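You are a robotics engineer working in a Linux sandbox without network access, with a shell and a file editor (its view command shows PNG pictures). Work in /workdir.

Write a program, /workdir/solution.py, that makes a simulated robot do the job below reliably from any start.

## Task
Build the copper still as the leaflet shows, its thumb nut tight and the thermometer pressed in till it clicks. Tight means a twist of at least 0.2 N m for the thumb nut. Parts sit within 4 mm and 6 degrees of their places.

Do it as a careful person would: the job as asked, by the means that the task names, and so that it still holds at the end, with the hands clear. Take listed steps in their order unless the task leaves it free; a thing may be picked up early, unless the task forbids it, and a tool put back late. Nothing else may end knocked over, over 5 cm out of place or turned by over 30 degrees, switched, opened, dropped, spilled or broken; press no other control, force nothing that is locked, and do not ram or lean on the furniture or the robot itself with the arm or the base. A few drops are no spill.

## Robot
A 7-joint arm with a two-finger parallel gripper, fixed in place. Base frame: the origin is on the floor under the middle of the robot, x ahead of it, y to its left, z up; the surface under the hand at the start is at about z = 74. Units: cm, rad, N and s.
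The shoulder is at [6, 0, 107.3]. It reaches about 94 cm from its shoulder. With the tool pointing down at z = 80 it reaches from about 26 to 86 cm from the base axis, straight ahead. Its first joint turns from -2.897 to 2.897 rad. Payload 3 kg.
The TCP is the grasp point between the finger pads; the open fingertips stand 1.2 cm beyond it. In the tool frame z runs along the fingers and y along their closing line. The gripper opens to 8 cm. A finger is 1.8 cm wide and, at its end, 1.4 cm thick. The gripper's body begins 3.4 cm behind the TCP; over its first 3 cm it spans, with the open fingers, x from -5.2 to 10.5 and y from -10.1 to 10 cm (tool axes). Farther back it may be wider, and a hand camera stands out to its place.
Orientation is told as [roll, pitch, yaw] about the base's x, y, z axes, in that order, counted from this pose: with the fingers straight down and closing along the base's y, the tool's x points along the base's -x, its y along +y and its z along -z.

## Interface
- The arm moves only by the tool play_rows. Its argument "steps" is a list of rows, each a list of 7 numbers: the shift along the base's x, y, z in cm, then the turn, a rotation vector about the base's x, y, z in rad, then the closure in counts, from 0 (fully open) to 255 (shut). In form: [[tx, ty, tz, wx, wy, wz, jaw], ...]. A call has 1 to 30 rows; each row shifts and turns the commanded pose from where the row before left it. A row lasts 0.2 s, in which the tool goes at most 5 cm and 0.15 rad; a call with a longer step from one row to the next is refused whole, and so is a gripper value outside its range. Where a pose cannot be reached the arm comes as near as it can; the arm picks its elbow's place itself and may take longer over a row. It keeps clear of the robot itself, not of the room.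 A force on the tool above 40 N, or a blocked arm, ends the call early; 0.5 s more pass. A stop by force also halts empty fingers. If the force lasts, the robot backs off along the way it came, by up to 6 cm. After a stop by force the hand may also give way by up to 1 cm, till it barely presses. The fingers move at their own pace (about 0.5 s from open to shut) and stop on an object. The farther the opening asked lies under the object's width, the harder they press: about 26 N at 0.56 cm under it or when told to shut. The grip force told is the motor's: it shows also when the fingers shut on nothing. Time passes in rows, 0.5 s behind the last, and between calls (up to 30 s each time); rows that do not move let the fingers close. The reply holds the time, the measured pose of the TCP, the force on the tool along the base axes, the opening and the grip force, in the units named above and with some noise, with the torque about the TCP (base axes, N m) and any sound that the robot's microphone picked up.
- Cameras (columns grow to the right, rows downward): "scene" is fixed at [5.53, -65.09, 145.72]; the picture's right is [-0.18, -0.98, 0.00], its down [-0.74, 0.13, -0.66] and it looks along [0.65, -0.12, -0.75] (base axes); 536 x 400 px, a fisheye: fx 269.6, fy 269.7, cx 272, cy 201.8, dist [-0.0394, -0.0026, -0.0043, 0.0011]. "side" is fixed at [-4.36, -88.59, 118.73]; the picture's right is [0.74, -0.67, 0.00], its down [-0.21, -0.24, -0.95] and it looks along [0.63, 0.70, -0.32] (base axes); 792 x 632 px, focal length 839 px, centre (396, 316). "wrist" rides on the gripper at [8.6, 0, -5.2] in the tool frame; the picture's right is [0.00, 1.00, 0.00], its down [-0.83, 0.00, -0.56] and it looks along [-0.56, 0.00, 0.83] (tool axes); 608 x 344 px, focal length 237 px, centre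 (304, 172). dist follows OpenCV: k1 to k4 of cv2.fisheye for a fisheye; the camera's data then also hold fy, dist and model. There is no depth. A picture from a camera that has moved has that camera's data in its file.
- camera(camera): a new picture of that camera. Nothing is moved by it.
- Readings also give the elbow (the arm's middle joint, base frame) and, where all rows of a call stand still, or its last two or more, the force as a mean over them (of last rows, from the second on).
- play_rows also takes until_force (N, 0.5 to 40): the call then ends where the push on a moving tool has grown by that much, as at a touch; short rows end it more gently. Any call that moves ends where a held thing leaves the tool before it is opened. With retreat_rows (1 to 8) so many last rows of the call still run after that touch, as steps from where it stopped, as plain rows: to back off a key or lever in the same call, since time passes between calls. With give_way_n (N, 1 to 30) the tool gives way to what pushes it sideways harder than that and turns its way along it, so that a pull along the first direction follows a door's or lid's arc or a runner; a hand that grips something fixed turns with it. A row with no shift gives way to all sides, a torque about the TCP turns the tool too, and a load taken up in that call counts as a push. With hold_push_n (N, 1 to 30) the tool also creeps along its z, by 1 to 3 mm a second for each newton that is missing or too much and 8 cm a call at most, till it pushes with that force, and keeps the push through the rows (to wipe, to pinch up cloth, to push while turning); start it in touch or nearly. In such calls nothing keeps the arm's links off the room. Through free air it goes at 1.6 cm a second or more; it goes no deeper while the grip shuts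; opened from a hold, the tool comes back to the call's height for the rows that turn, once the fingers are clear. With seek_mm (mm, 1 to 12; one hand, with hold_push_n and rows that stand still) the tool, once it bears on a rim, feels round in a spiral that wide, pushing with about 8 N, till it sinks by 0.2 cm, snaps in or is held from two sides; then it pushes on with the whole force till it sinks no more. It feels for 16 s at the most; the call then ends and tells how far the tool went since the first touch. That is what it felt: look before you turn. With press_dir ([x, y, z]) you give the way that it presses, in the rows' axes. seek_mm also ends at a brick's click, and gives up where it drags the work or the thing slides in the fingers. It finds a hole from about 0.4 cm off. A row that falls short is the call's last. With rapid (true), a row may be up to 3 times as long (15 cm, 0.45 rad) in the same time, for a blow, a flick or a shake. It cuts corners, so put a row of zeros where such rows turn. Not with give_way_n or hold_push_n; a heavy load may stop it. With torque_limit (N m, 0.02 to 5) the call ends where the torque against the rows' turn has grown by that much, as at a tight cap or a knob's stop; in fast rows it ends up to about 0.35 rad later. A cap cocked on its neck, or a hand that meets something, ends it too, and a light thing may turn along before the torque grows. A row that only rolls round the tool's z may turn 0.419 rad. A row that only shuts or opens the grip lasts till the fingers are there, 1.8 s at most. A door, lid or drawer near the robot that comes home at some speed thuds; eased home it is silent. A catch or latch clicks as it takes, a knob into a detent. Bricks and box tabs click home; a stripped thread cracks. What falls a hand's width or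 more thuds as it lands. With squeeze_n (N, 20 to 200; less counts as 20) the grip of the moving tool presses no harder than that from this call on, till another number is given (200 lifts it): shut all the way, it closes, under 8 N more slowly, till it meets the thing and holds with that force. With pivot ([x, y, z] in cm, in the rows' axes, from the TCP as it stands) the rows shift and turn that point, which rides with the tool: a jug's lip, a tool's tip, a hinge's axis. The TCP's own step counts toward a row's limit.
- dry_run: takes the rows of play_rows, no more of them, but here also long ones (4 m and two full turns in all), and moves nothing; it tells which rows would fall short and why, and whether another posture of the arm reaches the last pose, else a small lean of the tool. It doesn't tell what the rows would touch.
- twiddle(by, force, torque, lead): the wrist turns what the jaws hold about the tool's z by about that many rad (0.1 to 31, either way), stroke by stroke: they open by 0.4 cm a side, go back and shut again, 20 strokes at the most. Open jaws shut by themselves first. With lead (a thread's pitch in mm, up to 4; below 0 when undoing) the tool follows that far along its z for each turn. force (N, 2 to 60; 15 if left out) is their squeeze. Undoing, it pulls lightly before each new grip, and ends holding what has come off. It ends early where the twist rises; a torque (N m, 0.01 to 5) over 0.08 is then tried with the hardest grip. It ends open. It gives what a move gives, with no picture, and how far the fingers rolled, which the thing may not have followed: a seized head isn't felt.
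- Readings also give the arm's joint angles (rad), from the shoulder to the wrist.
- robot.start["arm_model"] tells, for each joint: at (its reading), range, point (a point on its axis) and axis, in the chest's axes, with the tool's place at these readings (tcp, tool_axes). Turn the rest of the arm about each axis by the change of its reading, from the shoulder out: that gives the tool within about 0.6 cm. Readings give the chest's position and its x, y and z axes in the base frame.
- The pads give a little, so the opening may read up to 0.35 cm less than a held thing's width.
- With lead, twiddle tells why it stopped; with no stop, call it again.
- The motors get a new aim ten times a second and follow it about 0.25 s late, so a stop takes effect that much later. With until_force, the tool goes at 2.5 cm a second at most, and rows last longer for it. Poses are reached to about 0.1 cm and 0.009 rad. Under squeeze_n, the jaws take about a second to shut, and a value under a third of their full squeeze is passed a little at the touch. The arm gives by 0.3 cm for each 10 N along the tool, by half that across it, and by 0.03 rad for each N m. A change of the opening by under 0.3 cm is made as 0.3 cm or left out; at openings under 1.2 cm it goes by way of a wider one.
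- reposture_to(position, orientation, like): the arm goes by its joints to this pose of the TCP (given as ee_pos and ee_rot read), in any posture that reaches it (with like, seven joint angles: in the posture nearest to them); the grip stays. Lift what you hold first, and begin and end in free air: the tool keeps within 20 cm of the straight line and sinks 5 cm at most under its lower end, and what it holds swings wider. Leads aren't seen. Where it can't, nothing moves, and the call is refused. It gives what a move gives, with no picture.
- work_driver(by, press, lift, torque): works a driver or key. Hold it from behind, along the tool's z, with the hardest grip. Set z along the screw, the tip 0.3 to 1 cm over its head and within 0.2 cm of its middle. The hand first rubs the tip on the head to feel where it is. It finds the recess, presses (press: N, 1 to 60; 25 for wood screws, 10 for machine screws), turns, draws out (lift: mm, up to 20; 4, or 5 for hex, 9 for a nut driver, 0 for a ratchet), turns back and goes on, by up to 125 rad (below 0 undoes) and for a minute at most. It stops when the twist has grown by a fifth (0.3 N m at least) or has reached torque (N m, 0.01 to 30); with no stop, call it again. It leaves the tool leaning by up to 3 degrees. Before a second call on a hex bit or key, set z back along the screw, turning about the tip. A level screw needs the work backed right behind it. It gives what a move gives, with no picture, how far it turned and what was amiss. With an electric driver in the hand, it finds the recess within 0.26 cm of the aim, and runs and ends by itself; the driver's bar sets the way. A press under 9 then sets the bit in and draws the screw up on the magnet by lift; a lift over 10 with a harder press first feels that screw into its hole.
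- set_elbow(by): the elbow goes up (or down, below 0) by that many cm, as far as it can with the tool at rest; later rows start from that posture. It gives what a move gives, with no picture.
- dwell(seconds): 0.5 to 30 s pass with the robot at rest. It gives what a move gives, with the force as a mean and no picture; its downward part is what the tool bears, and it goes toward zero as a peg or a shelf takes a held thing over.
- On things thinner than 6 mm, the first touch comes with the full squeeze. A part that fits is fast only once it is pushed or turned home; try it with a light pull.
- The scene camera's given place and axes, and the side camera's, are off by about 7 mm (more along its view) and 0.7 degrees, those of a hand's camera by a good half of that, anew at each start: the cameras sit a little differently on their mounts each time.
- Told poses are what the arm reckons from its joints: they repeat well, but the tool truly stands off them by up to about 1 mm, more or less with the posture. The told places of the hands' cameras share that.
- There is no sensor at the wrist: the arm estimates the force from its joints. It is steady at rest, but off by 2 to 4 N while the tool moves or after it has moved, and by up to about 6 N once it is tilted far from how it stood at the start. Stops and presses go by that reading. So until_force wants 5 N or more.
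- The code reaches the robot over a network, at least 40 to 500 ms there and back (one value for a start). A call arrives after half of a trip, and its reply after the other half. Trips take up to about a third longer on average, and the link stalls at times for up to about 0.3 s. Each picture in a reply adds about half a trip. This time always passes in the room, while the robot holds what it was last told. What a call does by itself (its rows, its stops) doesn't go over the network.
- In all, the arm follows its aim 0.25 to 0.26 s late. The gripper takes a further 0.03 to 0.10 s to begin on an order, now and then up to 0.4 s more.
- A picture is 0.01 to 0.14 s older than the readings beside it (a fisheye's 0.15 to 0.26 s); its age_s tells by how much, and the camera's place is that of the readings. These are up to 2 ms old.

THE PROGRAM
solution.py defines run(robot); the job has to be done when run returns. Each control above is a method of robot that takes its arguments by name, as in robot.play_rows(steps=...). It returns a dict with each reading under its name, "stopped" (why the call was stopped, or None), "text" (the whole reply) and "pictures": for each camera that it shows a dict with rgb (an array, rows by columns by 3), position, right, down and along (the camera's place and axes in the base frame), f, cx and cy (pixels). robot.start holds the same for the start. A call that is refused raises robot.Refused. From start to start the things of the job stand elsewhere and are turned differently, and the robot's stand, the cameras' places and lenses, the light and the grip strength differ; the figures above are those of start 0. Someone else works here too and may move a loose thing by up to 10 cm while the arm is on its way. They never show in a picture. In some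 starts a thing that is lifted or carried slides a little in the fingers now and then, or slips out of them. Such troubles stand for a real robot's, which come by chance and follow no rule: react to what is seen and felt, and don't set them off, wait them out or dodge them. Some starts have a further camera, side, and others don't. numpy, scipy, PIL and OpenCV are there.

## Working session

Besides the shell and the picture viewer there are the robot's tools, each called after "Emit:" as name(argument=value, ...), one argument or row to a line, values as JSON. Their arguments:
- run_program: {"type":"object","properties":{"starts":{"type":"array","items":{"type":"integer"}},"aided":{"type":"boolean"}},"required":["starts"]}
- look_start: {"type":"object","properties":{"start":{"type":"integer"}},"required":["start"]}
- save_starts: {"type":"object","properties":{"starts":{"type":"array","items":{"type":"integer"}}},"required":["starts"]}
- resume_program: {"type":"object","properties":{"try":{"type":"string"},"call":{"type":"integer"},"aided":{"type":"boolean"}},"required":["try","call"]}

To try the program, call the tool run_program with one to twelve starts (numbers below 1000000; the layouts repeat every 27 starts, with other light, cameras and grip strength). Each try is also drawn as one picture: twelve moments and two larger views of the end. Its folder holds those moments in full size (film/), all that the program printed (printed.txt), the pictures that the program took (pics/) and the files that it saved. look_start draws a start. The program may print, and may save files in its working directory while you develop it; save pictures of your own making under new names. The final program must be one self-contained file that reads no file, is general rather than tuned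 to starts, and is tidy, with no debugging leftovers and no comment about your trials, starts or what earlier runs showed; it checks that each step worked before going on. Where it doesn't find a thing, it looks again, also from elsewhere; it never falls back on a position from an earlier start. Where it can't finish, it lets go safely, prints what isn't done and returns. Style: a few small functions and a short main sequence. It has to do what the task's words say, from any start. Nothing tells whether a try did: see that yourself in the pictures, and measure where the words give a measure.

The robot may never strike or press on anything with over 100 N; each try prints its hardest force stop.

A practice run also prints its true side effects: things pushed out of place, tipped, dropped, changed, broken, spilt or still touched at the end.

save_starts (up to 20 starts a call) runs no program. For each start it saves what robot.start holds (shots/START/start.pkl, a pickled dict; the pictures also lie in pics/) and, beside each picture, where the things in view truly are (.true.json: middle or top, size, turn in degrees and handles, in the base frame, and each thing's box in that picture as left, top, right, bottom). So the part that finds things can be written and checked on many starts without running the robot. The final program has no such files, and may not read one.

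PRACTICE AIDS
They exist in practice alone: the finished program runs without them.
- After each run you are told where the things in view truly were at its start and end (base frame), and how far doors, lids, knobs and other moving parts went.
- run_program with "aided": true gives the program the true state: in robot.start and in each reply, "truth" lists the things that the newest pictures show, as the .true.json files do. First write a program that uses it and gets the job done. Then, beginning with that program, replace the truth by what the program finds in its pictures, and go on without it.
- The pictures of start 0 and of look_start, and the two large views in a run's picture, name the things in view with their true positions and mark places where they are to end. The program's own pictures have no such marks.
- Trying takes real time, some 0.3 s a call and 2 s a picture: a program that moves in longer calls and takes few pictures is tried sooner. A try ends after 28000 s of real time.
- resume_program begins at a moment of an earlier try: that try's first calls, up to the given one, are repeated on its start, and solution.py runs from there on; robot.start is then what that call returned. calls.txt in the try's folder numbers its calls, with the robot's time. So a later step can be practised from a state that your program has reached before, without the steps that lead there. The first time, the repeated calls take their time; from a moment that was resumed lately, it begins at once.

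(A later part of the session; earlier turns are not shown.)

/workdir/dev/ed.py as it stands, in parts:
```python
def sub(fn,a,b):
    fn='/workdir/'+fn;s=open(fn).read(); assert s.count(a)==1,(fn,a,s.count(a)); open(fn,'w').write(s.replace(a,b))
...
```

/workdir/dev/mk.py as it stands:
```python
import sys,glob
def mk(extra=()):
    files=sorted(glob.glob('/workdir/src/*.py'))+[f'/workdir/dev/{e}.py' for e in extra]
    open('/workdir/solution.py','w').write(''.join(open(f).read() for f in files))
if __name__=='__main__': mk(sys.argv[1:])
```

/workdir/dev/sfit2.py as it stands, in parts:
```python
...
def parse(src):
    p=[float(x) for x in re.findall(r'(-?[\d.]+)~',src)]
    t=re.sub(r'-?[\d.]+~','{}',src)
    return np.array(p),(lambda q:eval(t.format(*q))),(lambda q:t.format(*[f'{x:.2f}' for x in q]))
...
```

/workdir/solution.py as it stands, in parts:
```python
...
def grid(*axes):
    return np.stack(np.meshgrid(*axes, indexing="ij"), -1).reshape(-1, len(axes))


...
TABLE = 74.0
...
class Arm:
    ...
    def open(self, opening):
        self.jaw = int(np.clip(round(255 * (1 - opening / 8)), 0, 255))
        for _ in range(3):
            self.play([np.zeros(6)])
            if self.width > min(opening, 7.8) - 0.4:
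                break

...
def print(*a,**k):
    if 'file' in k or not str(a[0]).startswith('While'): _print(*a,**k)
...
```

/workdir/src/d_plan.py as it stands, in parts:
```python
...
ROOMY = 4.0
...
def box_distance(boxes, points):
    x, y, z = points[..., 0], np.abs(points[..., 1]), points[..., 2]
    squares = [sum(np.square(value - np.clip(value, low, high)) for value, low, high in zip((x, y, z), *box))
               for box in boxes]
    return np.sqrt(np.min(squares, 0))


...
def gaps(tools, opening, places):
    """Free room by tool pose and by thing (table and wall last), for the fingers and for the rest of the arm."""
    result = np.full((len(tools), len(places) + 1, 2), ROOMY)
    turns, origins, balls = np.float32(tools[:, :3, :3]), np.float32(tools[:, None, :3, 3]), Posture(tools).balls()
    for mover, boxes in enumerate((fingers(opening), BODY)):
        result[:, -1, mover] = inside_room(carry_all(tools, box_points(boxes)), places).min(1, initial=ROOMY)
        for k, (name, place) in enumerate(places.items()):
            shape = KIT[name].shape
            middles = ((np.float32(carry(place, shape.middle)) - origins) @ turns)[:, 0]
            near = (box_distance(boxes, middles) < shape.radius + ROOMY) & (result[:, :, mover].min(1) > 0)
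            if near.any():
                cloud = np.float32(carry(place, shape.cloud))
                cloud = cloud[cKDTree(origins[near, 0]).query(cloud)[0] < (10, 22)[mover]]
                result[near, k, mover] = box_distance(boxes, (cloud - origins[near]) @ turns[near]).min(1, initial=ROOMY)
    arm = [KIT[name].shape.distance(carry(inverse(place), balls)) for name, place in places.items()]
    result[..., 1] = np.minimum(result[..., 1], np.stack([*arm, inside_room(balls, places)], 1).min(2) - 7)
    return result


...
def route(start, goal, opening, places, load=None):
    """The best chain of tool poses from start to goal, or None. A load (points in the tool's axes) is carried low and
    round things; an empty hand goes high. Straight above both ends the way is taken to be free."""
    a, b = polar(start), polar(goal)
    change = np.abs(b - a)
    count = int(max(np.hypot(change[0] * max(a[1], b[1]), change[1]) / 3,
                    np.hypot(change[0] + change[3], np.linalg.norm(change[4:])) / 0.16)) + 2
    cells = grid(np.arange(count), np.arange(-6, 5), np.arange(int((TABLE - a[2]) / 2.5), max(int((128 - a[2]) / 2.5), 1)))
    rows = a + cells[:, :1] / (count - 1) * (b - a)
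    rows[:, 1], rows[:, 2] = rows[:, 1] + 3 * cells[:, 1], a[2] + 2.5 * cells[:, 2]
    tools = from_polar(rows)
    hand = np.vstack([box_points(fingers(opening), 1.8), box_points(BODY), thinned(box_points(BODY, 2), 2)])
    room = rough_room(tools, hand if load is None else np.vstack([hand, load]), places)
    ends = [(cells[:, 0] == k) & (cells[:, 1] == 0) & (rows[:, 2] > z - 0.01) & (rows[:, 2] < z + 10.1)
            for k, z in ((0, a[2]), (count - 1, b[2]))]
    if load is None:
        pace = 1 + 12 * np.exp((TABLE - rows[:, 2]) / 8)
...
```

```bash
cd /workdir && cat src/e_arm.py src/f_bench.py
```

```text
# ------------------------------------------------------------------ the arm

class Trouble(Exception):
    """A step went wrong; it may be tried again after a new look."""


class Arm:
    def __init__(self, robot):
        self.robot, self.jaw, self.heard = robot, 0, ""
        self.note(robot.start)

    def note(self, reply):
        self.reply, self.width = reply, reply["gripper_width"]
        self.tool = pose(reply["ee_pos"], Rotation.from_euler("xyz", reply["ee_rot"]).as_matrix()) @ DOWN
        self.heard += str(reply.get("heard") or "")
        return reply

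    @property
    def holding(self):
        return self.jaw == 255 and self.width > 0.3

    def play(self, steps, **options):
        """Plays shifts and turns; False if something stopped them."""
        for first in range(0, len(steps), 30):
            rows = [[*map(float, step), self.jaw] for step in steps[first:first + 30]]
            if self.note(self.robot.play_rows(steps=rows, **options))["stopped"]:
                return False
        return True

    def follow(self, path, stride=3.5, swing=0.14, **options):
        """Goes through the tool poses in rows of at most a stride (cm) and a swing (rad)."""
        steps = []
        for a, b in zip([self.tool, *path], path):
            step = np.r_[b[:3, 3] - a[:3, 3], rotvec(b[:3, :3] @ a[:3, :3].T)]
            count = int(max(np.linalg.norm(step[:3]) / stride, np.linalg.norm(step[3:]) / swing)) + 1
            steps += [step / count] * count
        return self.play(steps, **options)

    def move(self, goal, stride=3.5, **options):
        return self.follow([goal], stride, **options)

    def rise(self, height):
        return self.move(shifted(self.tool, height * UP), 1.5)

    def settle(self, goal):
        """Goes to a pose near by and takes out what is left of the error."""
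        for _ in range(3):
            if apart(goal, self.tool) > 0.05:
                self.move(goal, 1.0, swing=0.05)

    def open(self, opening):
        self.jaw = int(np.clip(round(255 * (1 - opening / 8)), 0, 255))
        for _ in range(3):
            self.play([np.zeros(6)])
            if self.width > min(opening, 7.8) - 0.4:
                break

    def repose(self, goal):
        """Rises clear of everything and goes by the joints to a pose up there, into the posture with the elbow up."""
        over = polar(self.tool)
        over[1:3] = np.clip(over[1], 35, 66), goal[2, 3]
        self.follow([shifted(self.tool, max(92 - self.tool[2, 3], 0) * UP), from_polar([over])[0]], 4.5)
        turn = Rotation.from_matrix((goal @ DOWN)[:3, :3]).as_euler("xyz")
        try:
            self.note(self.robot.reposture_to(position=goal[:3, 3].tolist(), orientation=turn.tolist(),
                                              like=Posture(goal[None]).joints[0].tolist()))
        except self.robot.Refused as refusal:
            raise Trouble(refusal) from None


# ------------------------------------------------------------------ keeping track of things

@dataclass
class Load:
    """A held part: its pose in the tool's axes, and what corrects the camera's reading of that pose."""
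    name: str
    pose: np.ndarray
    width: float
    correction: np.ndarray


class Bench:
    """The arm with its camera, and what is known of where things are."""

    def __init__(self, robot):
        self.arm, self.optics, self.area, self.load = Arm(robot), None, None, None
        self.places, self.lost, self.examined, self.secured = {}, {}, set(), set()

    def look(self):
        self.arm.play([np.zeros(6)])
        picture = self.arm.robot.camera(camera="wrist")["pictures"]["wrist"]
        self.optics = self.optics or Optics(np.percentile(picture["rgb"], 70, (0, 1)), np.zeros(6))
        return View(picture, self.arm.tool, self.arm.width, self.optics)

    @property
    def obstacles(self):
        """The things at their places, and the lost ones where they were last."""
        return {name: place for name, place in {**self.lost, **self.places}.items() if place is not None}

    def look_from(self, tools, places=None):
        views = []
        for tool in tools:
            self.travel(tool, places or self.obstacles, exact=False)
            views.append(self.look())
        return views

    def look_round(self, spot):
        """Pictures of the table round a spot, which are checked for things that have left their places."""
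        views = self.look_from(viewpoints(np.array([*spot[:2], TABLE + 3]), 24, 3, self.obstacles))
        self.review(views)
        return views

    def straighten(self):
        bearing, radius = polar(self.arm.tool)[:2]
        self.arm.repose(from_polar([[bearing, np.clip(radius, 40, 60), 116, 0, 0, 0]])[0])

    def travel(self, goal, places=None, exact=True):
        arm, load = self.arm, self.load
        if apart(goal, arm.tool) > 1.5:
            if not load and abs(arm.reply["joint angles"][2]) > 0.7:
                self.straighten()
            points = carry(load.pose, thinned(KIT[load.name].shape.cloud, 1)) if load else None
            path = route(arm.tool, goal, arm.width, places or self.places, points)
            if path is None:
                raise Trouble("there is no free way")
            if not arm.follow(path, 3.2 if load else 4.6):
                raise Trouble(arm.reply["stopped"])
        if exact:
            arm.settle(goal)
            if apart(goal, arm.tool) > 0.4:
                raise Trouble("the arm does not get there")

    def lose(self, name, near=None):
        place = self.places.pop(name, None)
        self.lost[name] = place if near is None else near
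        self.secured.discard(name)

    def record(self, name, place):
        """Notes a part's pose; on its seat a part is level and at the height of the seat."""
        self.places[name] = place
        self.lost.pop(name, None)
        if seated(name, self.places):
            seat, middle = seat_of(name, self.places), KIT[name].shape.middle
            level = pose(turn=yaw_of(seat if KIT[name].round else place) * UP)
            self.places[name] = shifted(level, [*(carry(place, middle) - carry(level, middle))[:2], seat[2, 3]])

    def review(self, views):
        """Notes, as to be looked for, the things that these pictures do not show at their places."""
        for name, place in without(self.places, "leaflet").items():
            shape, others = KIT[name].shape, without(self.places, name)
            near = [view for view in views if np.linalg.norm(carry(place, shape.middle) - view.camera[:3, 3]) < 42]
            strength, length = support(name, place, near, others)
            if length > 4 * shape.radius + 4 and strength < 0.3:
                if support(name, fit(name, place, near, others, FREE / 3), near, others)[0] < 0.4:
                    self.lost[name] = place


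def seated(name, places):
    part = KIT[name]
    if name not in places or part.on not in places:
        return False
    error = inverse(seat_of(name, places)) @ places[name]
    x, y, z = carry(error, part.shape.middle) - part.shape.middle
    turn = tilt_of(error) if part.round else np.linalg.norm(rotvec(error[:3, :3]))
    height, lean = SEAT_PLAY.get(name, (0.35, 0.09))
    return np.hypot(x, y) < 0.5 and -0.5 < z < height and turn < lean


def find_base(bench):
    """Looks round from above until the still's base shows."""
    bearing, slack = polar(bench.arm.tool)[0], np.diag([1, 1, .5, 0, 0, .05])
    for radius, turn in product((40, 55), (0, -0.6, -1.2, 0.6, 1.2)):
        bench.arm.repose(from_polar([[np.clip(bearing + turn, -2.7, 2.7), radius, 112, 0, 0, 0.15]])[0])
        view = bench.look()
        frames = candidates("base", resting("base", [0]), [view], {}, view.tool[:3, 3], 55, 1.0)
        rough = best_fit("base", frames, [view], {}, slack)[1]
        for flip in (0, np.pi) if rough is not None else ():
            place = fit("base", turned(rough, flip * UP), [view], {}, slack, np.geomspace(1.5, 0.15, 12))
            if support("base", place, [view], {})[0] > 0.72:
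                return pose([*place[:2, 3], TABLE], yaw_of(place) * UP)
    raise Trouble("the base of the still was not found")


def survey(bench, aside=0.0):
    """Pictures of the whole table."""
    middle = wrapped(yaw_of(bench.places["base"]) + np.pi / 2) + aside
    rows = [(middle + turn, 34, 111, 0, 0, 0.2) for turn in (-0.66, 0, 0.66)]
    return bench.look_from(from_polar(rows + [(middle + turn, 58, 111, 0, 0, 0.1) for turn in (0.55, 0, -0.55)]))


def calibrate(bench, views):
    """Fits the base's pose and the camera's true seat together, to pictures of the base from all sides."""
    base = bench.places["base"]
    bearing, radius = polar(base @ DOWN)[:2]
    rows = [(bearing, radius, 93, spin, 0, 0) for spin in (-1.5, -0.1, 1.3, 2.8)]
    rows += [(bearing, radius - 10, 93, 0, 0, -0.3), (bearing, radius + 8, 95, 0, 0, 0.45)]
    views = views + bench.look_from(from_polar(rows))
    bench.places["base"] = fit("base", base, views, {}, LEVEL, np.geomspace(2.5, 0.15, 24), MOUNT)
    if support("base", bench.places["base"], views, {})[0] < 0.6:
        raise Trouble("the pictures of the base do not agree")


def search(name, views, places, centre, reach, tilts, mistaken=()):
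    """Support and pose of the best match for a thing: in its holder, on its seat, or on the table round a centre.
    Of matches that are about as good, the more likely is taken."""
    if not views:
        return 0.0, None
    if name in ON_BOARD and "board" in places:
        strength, place = refine(name, places["board"] @ pose(ON_BOARD[name]), views, places, 1.0)
        if strength > 0.62:
            return strength, place
    ways = resting(name, tilts if name != "leaflet" else [LEAFLET_SLOPE])
    if name == "leaflet":
        ways = ways[np.abs(wrapped(yaw_of(ways) - yaw_of(places["base"]))) < 0.5]
    frames = candidates(name, ways, views, places, centre, reach, 0.5 if KIT[name].round else 1.0)
    for place in mistaken:
        middle = KIT[name].shape.middle
        frames = frames[np.linalg.norm(carry_all(frames, [middle])[:, 0] - carry(place, middle), axis=1) > 2.5]
    groups = [(0.06, frames[tilt_of(frames) < 0.1]), (0, frames[tilt_of(frames) >= 0.1])]
    if KIT[name].on in places:
        groups.append((0.06, round_seat(name, seat_of(name, places))))
    slack = None if KIT[name].on else LEVEL
    found = [(favour, *best_fit(name, group, views, places, slack)) for favour, group in groups if len(group)]
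    best = max(found, key=lambda entry: entry[1] + entry[0] * (entry[1] > 0.55), default=(0, 0, None))[1:]
    if best[0] and not KIT[name].round:
        flipped = turned(best[1], np.pi * UP, carry(best[1], KIT[name].shape.middle))
        best = max(best, *(refine(name, way, views, places, 1.6) for way in (best[1], flipped)), key=itemgetter(0))
    return best


def round_seat(name, seat):
    """Poses in which a part may stand on its seat, home or not."""
    heights, leans = np.arange(0, KIT[name].depth + 0.5, 0.3) / 0.5, span(3, 1.5)
    return nearby(name, seat, FREE, span(0.3, 0.3), span(0.3, 0.3), heights, leans, leans, [0])


def take_stock(bench):
    bench.places["base"] = find_base(bench)
    views = survey(bench)
    calibrate(bench, views)
    centre = carry(bench.places["base"], [0, 5, 0])
    for name in sorted(without(KIT, "base"), key=lambda name: -len(KIT[name].shape.cloud)):
        strength, place = search(name, views, bench.places, centre, 62, [0])
        bench.lost[name] = place if strength > 0.35 else None
        if strength > (0.6 if KIT[name].on else 0.45):
            bench.record(name, place)
    bench.area = Delaunay([place[:2, 3] for place in bench.places.values()])


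def close_views(bench, name, place, count):
    """Pictures from near by of where a thing seems to be."""
    shape = KIT[name].shape
    point = carry(place, shape.middle)
    point[2] += 0.6 * (carry(place, shape.cloud)[:, 2].max() - point[2])
    places = {**bench.obstacles, name: place}
    return bench.look_from(viewpoints(point, 9 + shape.radius, count, places), places)


def about(name, place, views, others):
    """Support and pose of a thing that is at about this place, or on its seat."""
    frames = [nearby(name, place, FREE, *[span(0.6, 0.3)] * 3, *[span(1.5, 1.5)] * 3)]
    if KIT[name].on in others:
        frames.append(round_seat(name, seat_of(name, others)))
    return best_fit(name, np.concatenate(frames), views, others)


def sightings(bench, name):
    """Likely poses of a lost thing: where it was last, then from a look round there and from looks over the table."""
    last, mistaken = bench.lost[name], []
    if name in bench.places:
        yield last
        if name != "base":
            bench.lose(name)
    elif last is not None and KIT[name].on in bench.places:
        if apart(last, seat_of(name, bench.places), 0) < KIT[name].depth + 3:
            yield seat_of(name, bench.places)
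    for aside in ([None] if last is not None else []) + [0.15, -0.2]:
        if aside is None:
            centre, reach, views = last[:3, 3], 24, bench.look_round(last[:3, 3])
        else:
            centre, reach, views = carry(bench.places["base"], [0, 5, 0]), 62, survey(bench, aside)
        for tilts in (steady_tilts(name), all_tilts(name)):
            strength, place = search(name, views, without(bench.places, name), centre, reach, tilts, mistaken)
            if strength > 0.35:
                yield place
                mistaken.append(place)


def examine(bench, name, rough, views):
    """Notes the pose in which near pictures show a thing, at about a rough pose or resting close by; whether they do."""
    others, centre = without(bench.places, name), carry(rough, KIT[name].shape.middle)
    strength, place = guess = about(name, rough, views, others)
    for tilts in (steady_tilts(name), all_tilts(name)):
        if strength < 0.7 or not seated(name, {**others, name: place}):
            found = search(name, views, others, centre, 4, tilts)
            strength, place = guess if guess[0] > found[0] + 0.06 else found
        if strength > 0.57 or strength > 0.45 and (not KIT[name].on or seated(name, {**others, name: place})):
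            bench.record(name, place)
            bench.examined.add(name)
            return True
    return False


def locate(bench, name):
    """Finds a lost thing, and makes sure of it from near by."""
    if not any(examine(bench, name, rough, close_views(bench, name, rough, 3)) for rough in sightings(bench, name)):
        raise Trouble(f"the {name} was not found")
```

```bash
cd /workdir && cat src/g_job.py
```

```text
# ------------------------------------------------------------------ handling

def line_up(bench, name, goal):
    """Brings the open hand before a part and makes sure of the part's pose; gives the grasp and the tool's pose."""
    for looks in range(4):
        _, grasp, start = plan(name, goal, bench.places)
        if grasp is None:
            raise Trouble(f"the {name} cannot be reached")
        before = start @ grasp.tool @ pose(-6 * UP)
        there = looks == 3 or looks and apart(before, bench.arm.tool) < 1.5
        bench.arm.open(grasp.opening)
        bench.travel(before)
        if there:
            return grasp, start @ grasp.tool
        view, others = bench.look(), without(bench.places, name)
        strength, place = found = refine(name, bench.places[name], [view], others)
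        if 0.3 < strength < 0.82:
            strength, place = max(found, best_fit(name, place[None], [view], others), key=itemgetter(0))
        if strength < (0.45 if name in bench.examined else 0.65):
            bench.lose(name)
        else:
            bench.places[name] = place
        doubted = set(bench.lost) - {name}
        bench.review([view])
        if set(bench.lost) - doubted:
            raise Trouble("not everything is where it was")


def take(bench, name, goal):
    """Grasps a part and lifts it."""
    arm = bench.arm
    grasp, tool = line_up(bench, name, goal)
    arm.move(tool, 0.5, until_force=9)
    if apart(tool, arm.tool) > 0.5:
        bench.lose(name)
        raise Trouble(f"the hand met something on its way to the {name}")
    arm.settle(tool)
    arm.open(0)
    bench.lose(name)
    if abs(arm.width - grasp.width) > 0.45:
        raise Trouble(f"the grip on the {name} is {arm.width} cm wide")
    held = shifted(inverse(grasp.tool), carry(inverse(arm.tool), tool[:3, 3]) * [1, 0, 1])
    seen = fit(name, arm.tool @ held, [bench.look()], bench.places, np.diag([.3, .3, .3, 0, 0, 0]), (.4, .3, .2, .15))
    bench.load = Load(name, held, arm.width, inverse(seen) @ arm.tool @ held)
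    del bench.lost[name]
    if not arm.rise(3):
        raise Trouble(arm.reply["stopped"])


def has_slid(bench):
    """Looks at the held part and notes how it now sits between the fingers."""
    load, view = bench.load, bench.look()
    if not bench.arm.holding:
        raise Trouble(f"the {load.name} slipped out")
    strength, seen = in_hand(load.name, load.pose @ inverse(load.correction), view, bench.places)
    narrowed, load.width = load.width - bench.arm.width, bench.arm.width
    if narrowed > 0.6 and strength < 0.4:
        raise Trouble(f"the {load.name} has shifted in the fingers")
    slid = strength > 0.4 and apart(seen @ load.correction, load.pose, 4) > 0.18
    if slid:
        load.pose = seen @ load.correction
    return slid


def hover(bench, goal):
    """Carries the held part to just above a goal; gives the tool's pose for the part to be there."""
    load = bench.load
    for _ in range(4):
        tools = goal.frames @ inverse(load.pose)
        nearness = [0.05 * min(apart(tool, bench.arm.tool), 20) for tool in tools]
        cost = burden(tools, load.width + 0.9, bench.places, goal.costs + nearness)
        if np.isinf(cost).all():
            raise Trouble(f"the {load.name} cannot be put there as it is held")
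        bench.travel(shifted(tools[cost.argmin()], (goal.depth + 2) * UP))
        if not has_slid(bench):
            break
    return goal.frames[cost.argmin()] @ inverse(load.pose)


def set_in(bench, goal):
    """Lowers the held part till it bears. Where it stops too high, it feels round for the way in."""
    arm, name = bench.arm, bench.load.name
    for _ in range(2):
        tool = hover(bench, goal)
        arm.settle(shifted(tool, (goal.depth + 0.7) * UP))
        arm.heard = ""
        if not goal.depth:
            arm.move(shifted(tool, -4 * UP), 0.15, until_force=6)
        elif arm.move(shifted(tool, -2 * UP), 0.15, until_force=12 if name == "thermometer" else 6):
            raise Trouble(f"the {name} did not meet its seat")
        for _ in range(2):
            if goal.depth and arm.holding and arm.tool[2, 3] - tool[2, 3] > KIT[name].proud:
                arm.play([np.zeros(6)] * 3, hold_push_n=8, seek_mm=4, press_dir=[0, 0, -1])
        if not arm.holding:
            raise Trouble(f"the {name} slipped out")
        if not goal.depth or arm.tool[2, 3] - tool[2, 3] < max(KIT[name].proud, 0.75):
            return
        arm.rise(tool[2, 3] + goal.depth + 2 - arm.tool[2, 3])
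    raise Trouble(f"the {name} does not go in")


def clings(bench, load, view):
    """Whether the picture shows a part that was let go hanging on a finger, rather than at its place."""
    name, others, slack = load.name, without(bench.places, load.name), FREE / 3
    shifts = [pose([0, side * (view.opening - load.width) / 2, 0]) for side in (1, -1)]
    guesses = [bench.places[name], *(view.tool @ shift @ load.pose for shift in shifts)]
    stays, *hangs = (support(name, fit(name, guess, [view], others, slack), [view], others)[0] for guess in guesses)
    return max(hangs) > max(0.55, stays + 0.1)


def let_go(bench):
    """Opens the hand, backs off, and looks at how the part stands. One that clings to a pad is rocked loose."""
    arm, load, tool = bench.arm, bench.load, bench.arm.tool
    bench.places[load.name], bench.load = tool @ load.pose, None
    arm.open(load.width + 1)
    for rock in (0, -0.25, 0.25, -0.35, 0.35):
        if rock:
            arm.move(tool, 0.3, until_force=6)
            arm.play([np.zeros(6)] * 2 + [np.r_[0, 0, 0, rock / 8 * tool[:3, 1]]] * 8, hold_push_n=15)
            arm.move(tool, swing=0.05)
        arm.move(tool @ pose(-3 * UP), 0.75)
        view = bench.look()
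        if not clings(bench, load, view):
            break
    arm.move(tool @ pose(-8 * UP), 1.5)
    inspect(bench, load.name, [view])


def inspect(bench, name, views=()):
    views = [*views, *close_views(bench, name, bench.places[name], 2)]
    if not examine(bench, name, bench.places[name], views):
        bench.lose(name)
    bench.review(views)


def press(arm):
    """Pushes down in small steps until a click is heard; whether it was."""
    for _ in range(30):
        if "snap" in arm.heard or arm.reply["contact_force"][2] > 34 or not arm.play([[0, 0, -0.1, 0, 0, 0]]):
            break
    return "snap" in arm.heard


def transfer(bench, name, goal):
    take(bench, name, goal)
    set_in(bench, goal)
    if name == "thermometer" and goal.depth and press(bench.arm):
        bench.secured.add(name)
    let_go(bench)


def press_thermometer(bench):
    """Presses the thermometer home with the shut fingertips."""
    arm = bench.arm
    tools = spun("thermometer", bench.places["thermometer"]) @ pose(4.2 * UP) @ DOWN
    tool = tools[burden(tools, 0, without(bench.places, "thermometer")).argmin()]
    arm.open(0)
    bench.travel(shifted(tool, 3 * UP))
    arm.heard = ""
    arm.move(shifted(tool, -0.5 * UP), 0.15, until_force=6)
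    press(arm)
    height = arm.tool[2, 3] - tool[2, 3]
    arm.rise(8)
    arm.open(4)
    if "snap" in arm.heard or height < 0.2:
        bench.secured.add("thermometer")
    inspect(bench, "thermometer")


def wrist_arc(tool, places):
    """Where to begin a clockwise stroke about this upright tool pose, and how far it can go."""
    turns = np.arange(-3.1, 3.2, 0.1)
    tools = from_polar([[*polar(tool)[:3], 0.785 - turn, 0, 0] for turn in turns])
    cost = burden(tools, 4.2, places)
    for steps in range(22, 3, -1):
        worst = np.lib.stride_tricks.sliding_window_view(cost, steps + 1).max(1)
        if worst.min() < 5 + (22 - steps):
            return tools[worst.argmin()], 0.1 * steps
    raise Trouble("there is no room to turn the nut")


def tighten_nut(bench):
    """Runs the nut down its stud, stroke by stroke, until the twist is reached."""
    arm, seat = bench.arm, seat_of("nut", bench.places)
    start, arc = wrist_arc(seat @ pose(1.7 * UP) @ DOWN, without(bench.places, "nut"))
    arm.open(4)
    bench.travel(shifted(start, 5 * UP))
    if not arm.move(shifted(start, 0.55 * UP), 0.5, until_force=9):
        raise Trouble("the hand met something on its way to the nut")
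    for _ in range(int(90 / arc)):
        arm.move(shifted(start, max(arm.tool[2, 3] - start[2, 3], -0.1) * UP), swing=0.14)
        reply = arm.note(arm.robot.twiddle(by=arc, force=60, torque=NUT_TWIST, lead=1.0))
        arm.jaw = round(255 * (1 - 4 / 8))
        if reply["stopped"]:
            break
    arm.open(4)
    arm.rise(8)
    inspect(bench, "nut")
    if "torque asked" not in str(reply["stopped"]):
        raise Trouble("the nut did not come tight")
    bench.secured.add("nut")
    inspect(bench, "bracket")


def put_aside(bench):
    """Sets the held part down on a free spot; if the fingers would meet the table, from just above it."""
    load = bench.load
    spots = parking(load.name, {**bench.places, load.name: bench.arm.tool @ load.pose}, bench.area)
    frames = np.concatenate([spots.frames, pose(1.5 * UP) @ spots.frames])
    bench.arm.rise(2)
    set_in(bench, Goal(frames, np.r_[spots.costs, spots.costs + 60], spots.depth))
    let_go(bench)


def recover(bench):
    """After trouble: sets down what is still held, gets the hand clear, and looks for what was in the way."""
    arm, spot = bench.arm, bench.arm.tool[:3, 3]
    for _ in range(2):
        if bench.load and arm.holding:
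            with suppress(Trouble):
                put_aside(bench)
    if bench.load:
        if arm.holding:
            arm.move(shifted(arm.tool, (TABLE - arm.tool[2, 3]) * UP), 0.4, until_force=6)
        bench.lose(bench.load.name, arm.tool @ bench.load.pose)
        bench.load = None
    arm.open(np.clip(arm.width + 1, 3, 8))
    if arm.tool[2, 3] < TABLE + 32:
        arm.move(arm.tool @ pose(-4 * UP), 1.5)
        arm.rise(4)
    if not bench.lost:
        with suppress(Trouble):
            bench.look_round(spot)


# ------------------------------------------------------------------ the job

SECURING = {"nut": tighten_nut, "thermometer": press_thermometer}


def undone(bench):
    return [name for name in STEPS
            if not seated(name, bench.places) or name in SECURING and name not in bench.secured]


def advance(bench, name):
    """Does the next thing that is needed for a step of the leaflet."""
    if seated(name, bench.places):
        return SECURING[name](bench)
    mover, goal = next_move(name, bench.places, bench.area)
    if mover is None:
        raise Trouble(f"the {name} cannot be reached")
    transfer(bench, mover, goal)


def build(bench):
    tries = Counter()
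    while undone(bench):
        missing = [name for name in bench.lost if tries["find", name] < 3 or name == undone(bench)[0]]
        task = ("find", missing[0]) if missing else ("fit", undone(bench)[0])
        tries[task] += 1
        if tries[task] > 10:
            return
        try:
            (locate if missing else advance)(bench, task[1])
        except Trouble as trouble:
            print(f"While trying to {task[0]} the {task[1]}: {str(trouble).split(';')[0]}")
            recover(bench)


def run(robot):
    bench = Bench(robot)
    try:
        take_stock(bench)
        build(bench)
        bench.straighten()
    except Trouble as trouble:
        print("Giving up:", trouble)
    left = undone(bench)
    print("Not done: " + ", ".join(left) if left else "The still is built.")
```

```bash
cd /workdir && cat src/c_view.py; python dev/mk.py; awk 'length>120{print FILENAME": "FNR": "length}' src/*.py; python -m pyflakes solution.py 2>&1 | head
```

```text
# ------------------------------------------------------------------ pictures

COLOURS = {  # ranges of log(red / green), log(green / blue) and log(brightness), the table counting as white
    "copper": [(.33, 1.5), (.15, .9), (-2.5, 1)], "brass": [(.03, .32), (.45, 1.5), (-1.5, 1)],
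    "wood": [(.1, .3), (.18, .45), (-1.6, .5)], "amber": [(.12, .7), (.05, .45), (-2, -.3)],
    "purple": [(0, .3), (-.8, -.15), (-2, 0)], "dark": [(-.1, .08), (-.15, .05), (-3, -.55)],
    "pale": [(-.06, .08), (-.08, .08), (-.8, 1)]}


@dataclass
class Optics:
    """What all pictures share: the table's colour, and how the camera truly sits against its told pose."""
    white: np.ndarray
    mount: np.ndarray


class View:
    """A picture from the wrist camera."""

    def __init__(self, picture, tool, opening, optics):
        self.tool, self.opening, self.optics = tool, opening, optics
        self.image = cv2.GaussianBlur(np.float32(picture["rgb"]), (0, 0), 0.5)
        axes = Rotation.from_matrix(np.column_stack([picture[key] for key in ("right", "down", "along")]))
        self.told = pose(picture["position"], axes.as_matrix())
        self.focal, self.centre = picture["f"], np.float32([picture["cx"], picture["cy"]]) - 0.5

    @property
    def camera(self):
        return self.told @ pose(self.optics.mount[:3], self.optics.mount[3:])

    def pixels(self, local):
        return self.centre + self.focal * local[..., :2] / np.maximum(local[..., 2:], 0.5)

    def project(self, points):
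        return self.pixels(carry(inverse(self.camera), points))

    @staticmethod
    def lookup(layer, pixels):
        x, y = (np.clip(pixels[..., k] + 0.5, 0, layer.shape[1 - k] - 1).astype(np.int32) for k in (0, 1))
        return layer[y, x]

    @cached_property
    def hand(self):
        boxes = fingers(self.opening + 0.3) + np.float32([[-.15, 0, 0], [.15, .15, .2]])
        return Shape(*(Block(*np.sort(box * [1, side, 1], 0)) for box in boxes for side in (1, -1)))

    @cached_property
    def clear(self):
        """1 where neither the fingers nor the picture's border are in the way."""
        mask = np.pad(np.ones(np.array(self.image.shape[:2]) - 4, np.uint8), 2)
        for block in self.hand.solids:
            corners = self.project(carry(self.tool, grid(*block.bounds.T)))
            cv2.fillConvexPoly(mask, cv2.convexHull(np.int32(corners)), 0)
        return cv2.erode(mask, np.ones((3, 3)))

    @cached_property
    def grain(self):
        """The edges as complex numbers: up to 1 in size, at twice the angle of the edge's normal."""
        level = np.log(self.image + 30)
        slopes = cv2.Sobel(level, -1, 1, 0, scale=1 / 8) + 1j * cv2.Sobel(level, -1, 0, 1, scale=1 / 8)
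        tensor = ndimage.gaussian_filter((slopes ** 2).mean(-1), 1.0)
        return np.complex64(tensor / (np.abs(tensor) + 0.015 ** 2))

    def likeness(self, colours):
        """1 at and next to the pixels that have one of these colours; pale counts only near an edge."""
        red, green, blue = level = np.log((self.image + 8) / (self.optics.white + 8)).transpose(2, 0, 1)
        features, found = np.dstack([red - green, green - blue, level.max(0)]), 0
        for colour in colours.split():
            mask = cv2.inRange(features, *np.transpose(COLOURS[colour])) > 0
            if colour == "pale":
                mask &= ndimage.maximum_filter(np.abs(self.grain), 9) > 0.7
            found = found | mask
        return ndimage.maximum_filter(np.uint8(found), 5) * self.clear

    def covers(self, points, margin):
        """Whether points lie in the field of view, widened by a margin (cm)."""
        local = carry(inverse(self.camera), points)
        return np.all(np.abs(local[..., :2]) < local[..., 2:] * (self.centre - 3) / self.focal + margin, -1)

    def edges(self, name, place, others):
        """Points and tangents, in its own axes, of the part's edges that nothing hides."""
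        shape, eye = KIT[name].shape, self.camera[:3, 3]
        if not self.covers(carry(place, shape.middle), 1.7 * shape.radius):
            return np.zeros((2, 0, 3))
        edges = np.array(shape.edges(carry(inverse(place), eye)))
        points, tangents = carry(place, edges[0]), edges[1] @ place[:3, :3].T
        shown = self.covers(points, 0) & (np.abs(np.sum(unit(points - eye) * tangents, 1)) < 0.95)
        for shape, frame in [(self.hand, self.tool), *((KIT[other].shape, frame) for other, frame in others.items())]:
            back = inverse(frame)
            shown[shown] = ~shape.hides(carry(back, points[shown]), carry(back, eye))
        return edges[:, shown]

    def outline(self, edges, place):
        """The points of a part's edges at this place, with their pixels and their normals in the picture."""
        points, ends = carry(place, [edges[0], edges[0] + 0.01 * edges[1]])
        pixels = self.project(points)
        return points, pixels, unit(self.project(ends) - pixels)[:, ::-1] * [1, -1]

    def match(self, pixels, normals, reach):
        """For each point the offset along its normal to the likeliest edge within reach, and that edge's contrast."""
        offsets = np.arange(-reach - 1, reach + 1.01, 0.25)
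        lines = pixels[:, None] + offsets[:, None] * normals[:, None]
        profiles = np.mean([cv2.remap(self.image, np.float32(lines + k * normals[:, None, ::-1] * [1, -1]), None,
                                      cv2.INTER_CUBIC, borderMode=cv2.BORDER_REPLICATE) for k in (-1, 0, 1)], 0)
        steps = np.linalg.norm(profiles[:, 4:] - profiles[:, :-4], axis=-1)
        before, here, after, offsets = steps[:, :-2], steps[:, 1:-1], steps[:, 2:], offsets[3:-3]
        contrast = (here > before) * (here >= after) * here / (profiles[:, 3:-3].mean(-1) + 30)
        best = np.arange(len(pixels)), np.argmax(np.minimum(contrast, 0.6) * np.exp(-1.4 * (offsets / reach) ** 2), 1)
        finer = 0.125 * (before - after)[best] / np.minimum((before - 2 * here + after)[best], -1e-6)
        return offsets[best[1]] + np.clip(finer, -0.25, 0.25), contrast[best]


# ------------------------------------------------------------------ finding things

LEVEL = np.diag([1, 1, 0, 0, 0, .1])
FREE = np.diag([1, 1, .5, .1, .1, .1])
MOUNT = np.diag([.7, .7, .7, .01, .01, .01])


def fit(name, place, views, others, slack, reaches=(.6, .5, .4, .3, .2, .15), mount_slack=np.zeros((6, 6))):
    """Draws a part's edges onto the pictures' edges, looking for them within each reach (cm) in turn. The columns
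    of slack are the shifts and turns that it may make. With mount slack the camera's seat is fitted too."""
    start, optics = np.float64(place), views[0].optics
    middle, spread = carry(place, KIT[name].shape.middle), block_diag(slack, mount_slack)
    state, mount, drawn = np.zeros(12), optics.mount, None
    for reach in reaches:
        if drawn is None or apart(place, drawn, 4) > 0.4:
            drawn, shown = place, [view.edges(name, place, others) for view in views]
        normal, right = np.eye(12), -state
        for view, edges in zip(views, shown):
            points, pixels, normals = view.outline(edges, place)
            if len(points) < 5:
                continue
            local = carry(inverse(view.camera), points)
            width = max(1.5, reach * view.focal / local[:, 2].mean())
            offsets, contrast = view.match(pixels, normals, width)
            pull = np.c_[normals, -np.sum(normals * local[:, :2], 1) / local[:, 2]] * view.focal / local[:, 2:]
            push = pull @ view.camera[:3, :3].T
            rows = np.c_[push, np.cross(points - middle, push), -pull, -np.cross(local, pull)] @ spread
            weights = np.minimum(contrast / 0.12, 1) ** 2 / (1 + (offsets / (0.35 * width)) ** 2) ** 2
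            weights *= 0.08 / np.maximum(0.5, 0.05 * view.focal / local[:, 2]) ** 2
            normal += rows.T @ (rows * weights[:, None])
            right += rows.T @ (weights * offsets)
        state = state + np.linalg.solve(normal, right)
        change = spread @ state
        place, optics.mount = shifted(turned(start, change[3:6], middle), change[:3]), mount + change[6:]
    return place


def support(name, place, views, others):
    """The share of a part's edges that the pictures bear out, and the length of edge (cm) they could show.
    A few edges of a part that would be mostly hidden count for little."""
    shape, votes = KIT[name].shape, [np.zeros(0)]
    for view in views:
        points, pixels, normals = view.outline(view.edges(name, place, others), place)
        if len(points):
            width = max(1.0, 0.1 * view.focal / np.linalg.norm(points.mean(0) - view.camera[:3, 3]))
            offsets, contrast = view.match(pixels, normals, 1.5 * width)
            aligned = (view.lookup(view.grain, pixels) * (normals @ [1, -1j]) ** 2).real
            votes.append((np.abs(offsets) < width) * np.clip(contrast / 0.04, 0, 1) * np.clip(2 * aligned, 0, 1))
    votes = np.concatenate(votes)
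    return votes.sum() / (max(len(votes), 2 * shape.radius / shape.spacing) + 5), len(votes) * shape.spacing


def edge_scores(shape, frames, views):
    """A quick measure, for many poses at once, of how well the edges agree."""
    total, count = np.zeros(len(frames)), np.zeros(len(frames))
    for view in views:
        local, grain = np.float32(inverse(view.camera) @ frames), view.grain * view.clear
        middles = local[:, :3, :3] @ np.float32(shape.middle) + local[:, :3, 3]
        ahead = np.flatnonzero(view.covers(carry(view.camera, middles), shape.radius))
        ways = np.rint(-4 * unit((middles[ahead, None] @ local[ahead, :3, :3])[:, 0])).astype(int)
        keys = ways @ [81, 9, 1]
        for key, first in zip(*np.unique(keys, return_index=True)):
            group = ahead[keys == key]
            starts, ends = (view.pixels(carry_all(local[group], points)) for points in shape.aspect(tuple(ways[first])))
            tangents = (ends - starts) @ np.complex64([1, -1j])
            total[group] -= (view.lookup(grain, starts) * tangents / (tangents.conj() + 1e-6)).real.mean(1)
            count[group] += view.lookup(view.clear, starts).mean(1)
    return total / (count + 0.3)


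def best_fit(name, frames, views, others, slack=None, tries=4):
    """Fits the most promising of many poses, and gives the best one's support and pose.
    Unless a slack is given, a pose keeps its height and tilt where changing them gains nothing."""
    shape, best, enough = KIT[name].shape, (0.0, None), 0.1
    scores = in_blocks(lambda block: edge_scores(shape, block, views), frames, 9000)
    order = np.argsort(-scores)[:3000]
    frames, scores = frames[order], scores[order]
    marks = carry_all(frames, shape.middle + np.array([[0, 0, 0], [0, 0, 2], [3, 0, 0]])[:3 - KIT[name].round])
    while tries and scores.max(initial=0) > enough:
        index, score = scores.argmax(), scores.max()
        scores[np.abs(marks - marks[index]).max((1, 2)) < max(0.45, 0.12 * shape.radius)] = 0
        if slack is None and overlaps(name, frames[index], others):
            continue
        tries -= 1
        for freedom in [slack] if slack is not None else [LEVEL, FREE]:
            place = fit(name, frames[index], views, others, freedom)
            strength = support(name, place, views, others)[0] - 0.04 * (freedom is FREE)
            if strength > best[0]:
                best, enough = (strength, place), 0.9 * score if strength > 0.72 else enough
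    return best


def nearby(name, place, slack, *ranges):
    """Poses round a place: a grid over the columns of a slack, with a range of multiples for each."""
    middle = carry(place, KIT[name].shape.middle)
    changes = grid(*ranges) @ slack.T
    return poses(middle + changes[:, :3], changes[:, 3:]) @ shifted(place, -middle)


def span(extent, step):
    return np.arange(-round(extent / step), round(extent / step) + 1) * step


def refine(name, place, views, others, extent=0.8):
    """Support and pose of a part that still rests as it did, near its known place."""
    turns = [0] if KIT[name].round and tilt_of(place) < 0.2 else span(extent, 0.2)
    frames = nearby(name, place, LEVEL, span(extent, 0.2), span(extent, 0.2), [0], [0], [0], turns)
    return best_fit(name, frames, views, others, LEVEL, 2)


def in_hand(name, load, view, others):
    """Support and pose, in the tool's axes, of a held part. A slide down between the pads, or a swing, is believed
    only if it explains the picture clearly better."""
    place, hinge, tcp = view.tool @ load, view.tool[:3, 1], view.tool[:3, 3]
    down = unit(hinge * hinge[2] - UP)
    axes = block_diag(*[np.c_[np.cross(hinge, down), hinge, down]] * 2)
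    still = fit(name, place, [view], others, axes * [.02, .02, .02, 0, 0, 0], (.2, .15))
    found = [(support(name, still, [view], others)[0], still)]
    for turns, slack in (([0], [.02, .02, .1, 0, 0, 0]), (span(0.9, 0.04), [.05, .02, .1, 0, .02, 0])):
        changes = grid(np.arange(0, 1.6, 0.1), turns)
        frames = poses(tcp + changes[:, :1] * down, changes[:, 1:] * hinge) @ shifted(place, -tcp)
        found.append(best_fit(name, frames, [view], others, axes * slack))
    strength, place = found[np.argmax([entry[0] for entry in found] - np.array([0, 0.08, 0.2]))]
    return strength, inverse(view.tool) @ place


def overlaps(name, place, others):
    """Whether a part at this place would stand in another thing."""
    shape = KIT[name].shape
    for other, frame in others.items():
        solid, relative = KIT[other].shape, inverse(frame) @ place
        if solid.distance(carry(relative, shape.middle)) < shape.radius:
            if np.mean(solid.distance(carry(relative, shape.cloud[::2])) < -0.25) > 0.12:
                return True
    return False


@cache
def steady_tilts(name):
    """The tilts about its x at which a part stays on a level surface."""
    cloud, tilts = KIT[name].shape.cloud, np.radians(np.arange(0, 360, 2))
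    heights = ((cloud.mean(0) - cloud)[:, 1:] @ [np.sin(tilts), np.cos(tilts)]).max(0)
    steady = heights == ndimage.minimum_filter1d(heights, 7, mode="wrap")
    telling = (tilts > 0.2) & (tilts < 3.15) if KIT[name].round else np.abs(np.sin(tilts)) > 0.3
    return [0, *tilts[steady & telling]] if KIT[name].on else [0]


def all_tilts(name):
    return np.radians(np.arange(0, 181 if KIT[name].round else 360, 15)) if KIT[name].on else [0]


def resting(name, tilts, turns=None):
    """The ways a part may rest with these tilts about its x, each turned all round, its middle over the origin."""
    shape, frames = KIT[name].shape, []
    for tilt in tilts:
        lying = pose(turn=(tilt, 0, 0))
        lying[:3, 3] = -np.r_[carry(lying, shape.middle)[:2], carry(lying, shape.cloud)[:, 2].min()]
        lever = shape.radius * (abs(np.sin(tilt)) if KIT[name].round else 1)
        yaws = np.linspace(0, 2 * np.pi, turns or int(6.5 * lever) + 1, endpoint=False)
        frames += [pose(turn=yaw * UP) @ lying for yaw in yaws]
    return np.array(frames)


def within(points, place, corners):
    """Whether points lie over a rectangle, given by two corners in the axes of a place."""
    local = carry(inverse(place), points)[..., :2]
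    return np.all((local > corners[0, :2]) & (local < corners[1, :2]), -1)


def ground(points, places):
    """The height of what lies under these points: the table, or the plate of the base or the board."""
    plates = {name: KIT[name].shape.solids[0].bounds for name in ("base", "board") if name in places}
    return TABLE + sum(within(points, places[name], plate) * plate[1, 2] for name, plate in plates.items())


def candidates(name, frames, views, others, centre, reach, cell=0.5):
    """Those of the resting poses, moved to any spot within reach of a centre, that have the part's colours."""
    part = KIT[name]
    probes = np.rint(carry_all(frames, part.shape.probes) / cell)
    margin, steps = int(np.abs(probes[..., :2]).max()), int(reach / cell)
    axis = cell * np.arange(-steps - margin, steps + margin + 1)
    points = grid(centre[0] + axis, centre[1] + axis, [TABLE])
    points[:, 2] = ground(points, others)
    maps, layers = [view.likeness(part.colours) for view in views], {}
    for level in np.unique(probes[..., 2]):
        pixels = [view.project(points + cell * level * UP) for view in views]
        alike = sum(view.lookup(layer, at) for view, layer, at in zip(views, maps, pixels))
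        shown = sum(view.lookup(view.clear, at) for view, at in zip(views, pixels))
        layers[level] = np.float32((alike + 0.05) / (shown + 0.1)).reshape(len(axis), -1)
    spots, found = points.reshape(len(axis), -1, 3)[margin:-margin, margin:-margin], []
    on_table = within(spots, others["base"], TABLE_TOP) if "base" in others else True
    for frame, offsets in zip(frames, probes.astype(int) + [margin, margin, 0]):
        share = on_table * np.mean([layers[z][x:x + len(spots), y:y + len(spots)] for x, y, z in offsets], 0)
        block = np.tile(np.float32(frame), (np.sum(share > 0.68), 1, 1))
        block[:, :3, 3] += spots[share > 0.68]
        found.append(block if len(block) < 1000 else block[np.argsort(edge_scores(part.shape, block, views))[-500:]])
    return np.concatenate(found)
src/d_plan.py: 94: 121
src/d_plan.py: 161: 123
src/f_bench.py: 222: 121
python3.13: No module named pyflakes
```

```bash
cd /workdir && cat dev/ed.py && python - <<'E'
import sys; sys.path.insert(0,'dev')
from ed import sub
sub('src/d_plan.py',"""                result[near, k, mover] = box_distance(boxes, (cloud - origins[near]) @ turns[near]).min(1, initial=ROOMY)
""","""                local = (cloud - origins[near]) @ turns[near]
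                result[near, k, mover] = box_distance(boxes, local).min(1, initial=ROOMY)
""")
sub('src/d_plan.py',"""    cells = grid(np.arange(count), np.arange(-6, 5), np.arange(int((TABLE - a[2]) / 2.5), max(int((128 - a[2]) / 2.5), 1)))
""","""    levels = np.arange(int((TABLE - a[2]) / 2.5), max(int((128 - a[2]) / 2.5), 1))
    cells = grid(np.arange(count), np.arange(-6, 5), levels)
""")
sub('src/f_bench.py','''"""Notes the pose in which near pictures show a thing, at about a rough pose or resting close by; whether they do."""''','''"""Notes the pose in which near pictures show a thing, at a rough pose or resting close by; whether they do."""''')
E
python dev/mk.py; awk 'length>120{print FILENAME": "FNR": "length}' src/*.py; python - <<'E'
import ast,re
s=open('/workdir/solution.py').read()
t=ast.parse(s)
names=[]
for n in ast.walk(t):
    if isinstance(n,(ast.Import,ast.ImportFrom)): names+=[a.asname or a.name for a in n.names]
    elif isinstance(n,(ast.FunctionDef,ast.ClassDef)): names.append(n.name)
for n in t.body:
    if isinstance(n,ast.Assign):
        for x in ast.walk(n.targets[0]):
            if isinstance(x,ast.Name): names.append(x.id)
print([n for n in names if len(re.findall(r'\b'+n+r'\b',s))<2])
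E
```

```text
def sub(fn,a,b):
    fn='/workdir/'+fn;s=open(fn).read(); assert s.count(a)==1,(fn,a,s.count(a)); open(fn,'w').write(s.replace(a,b))
def fun(fn,name,new):
    """replace a top-level function"""
    import re
    fn='/workdir/'+fn;s=open(fn).read();i=s.index('def '+name+'(');m=re.search(r'\n\n\n',s[i:]);j=i+m.start() if m else len(s)-1
    open(fn,'w').write(s[:i]+new.strip('\n')+s[j:])
['run']
```

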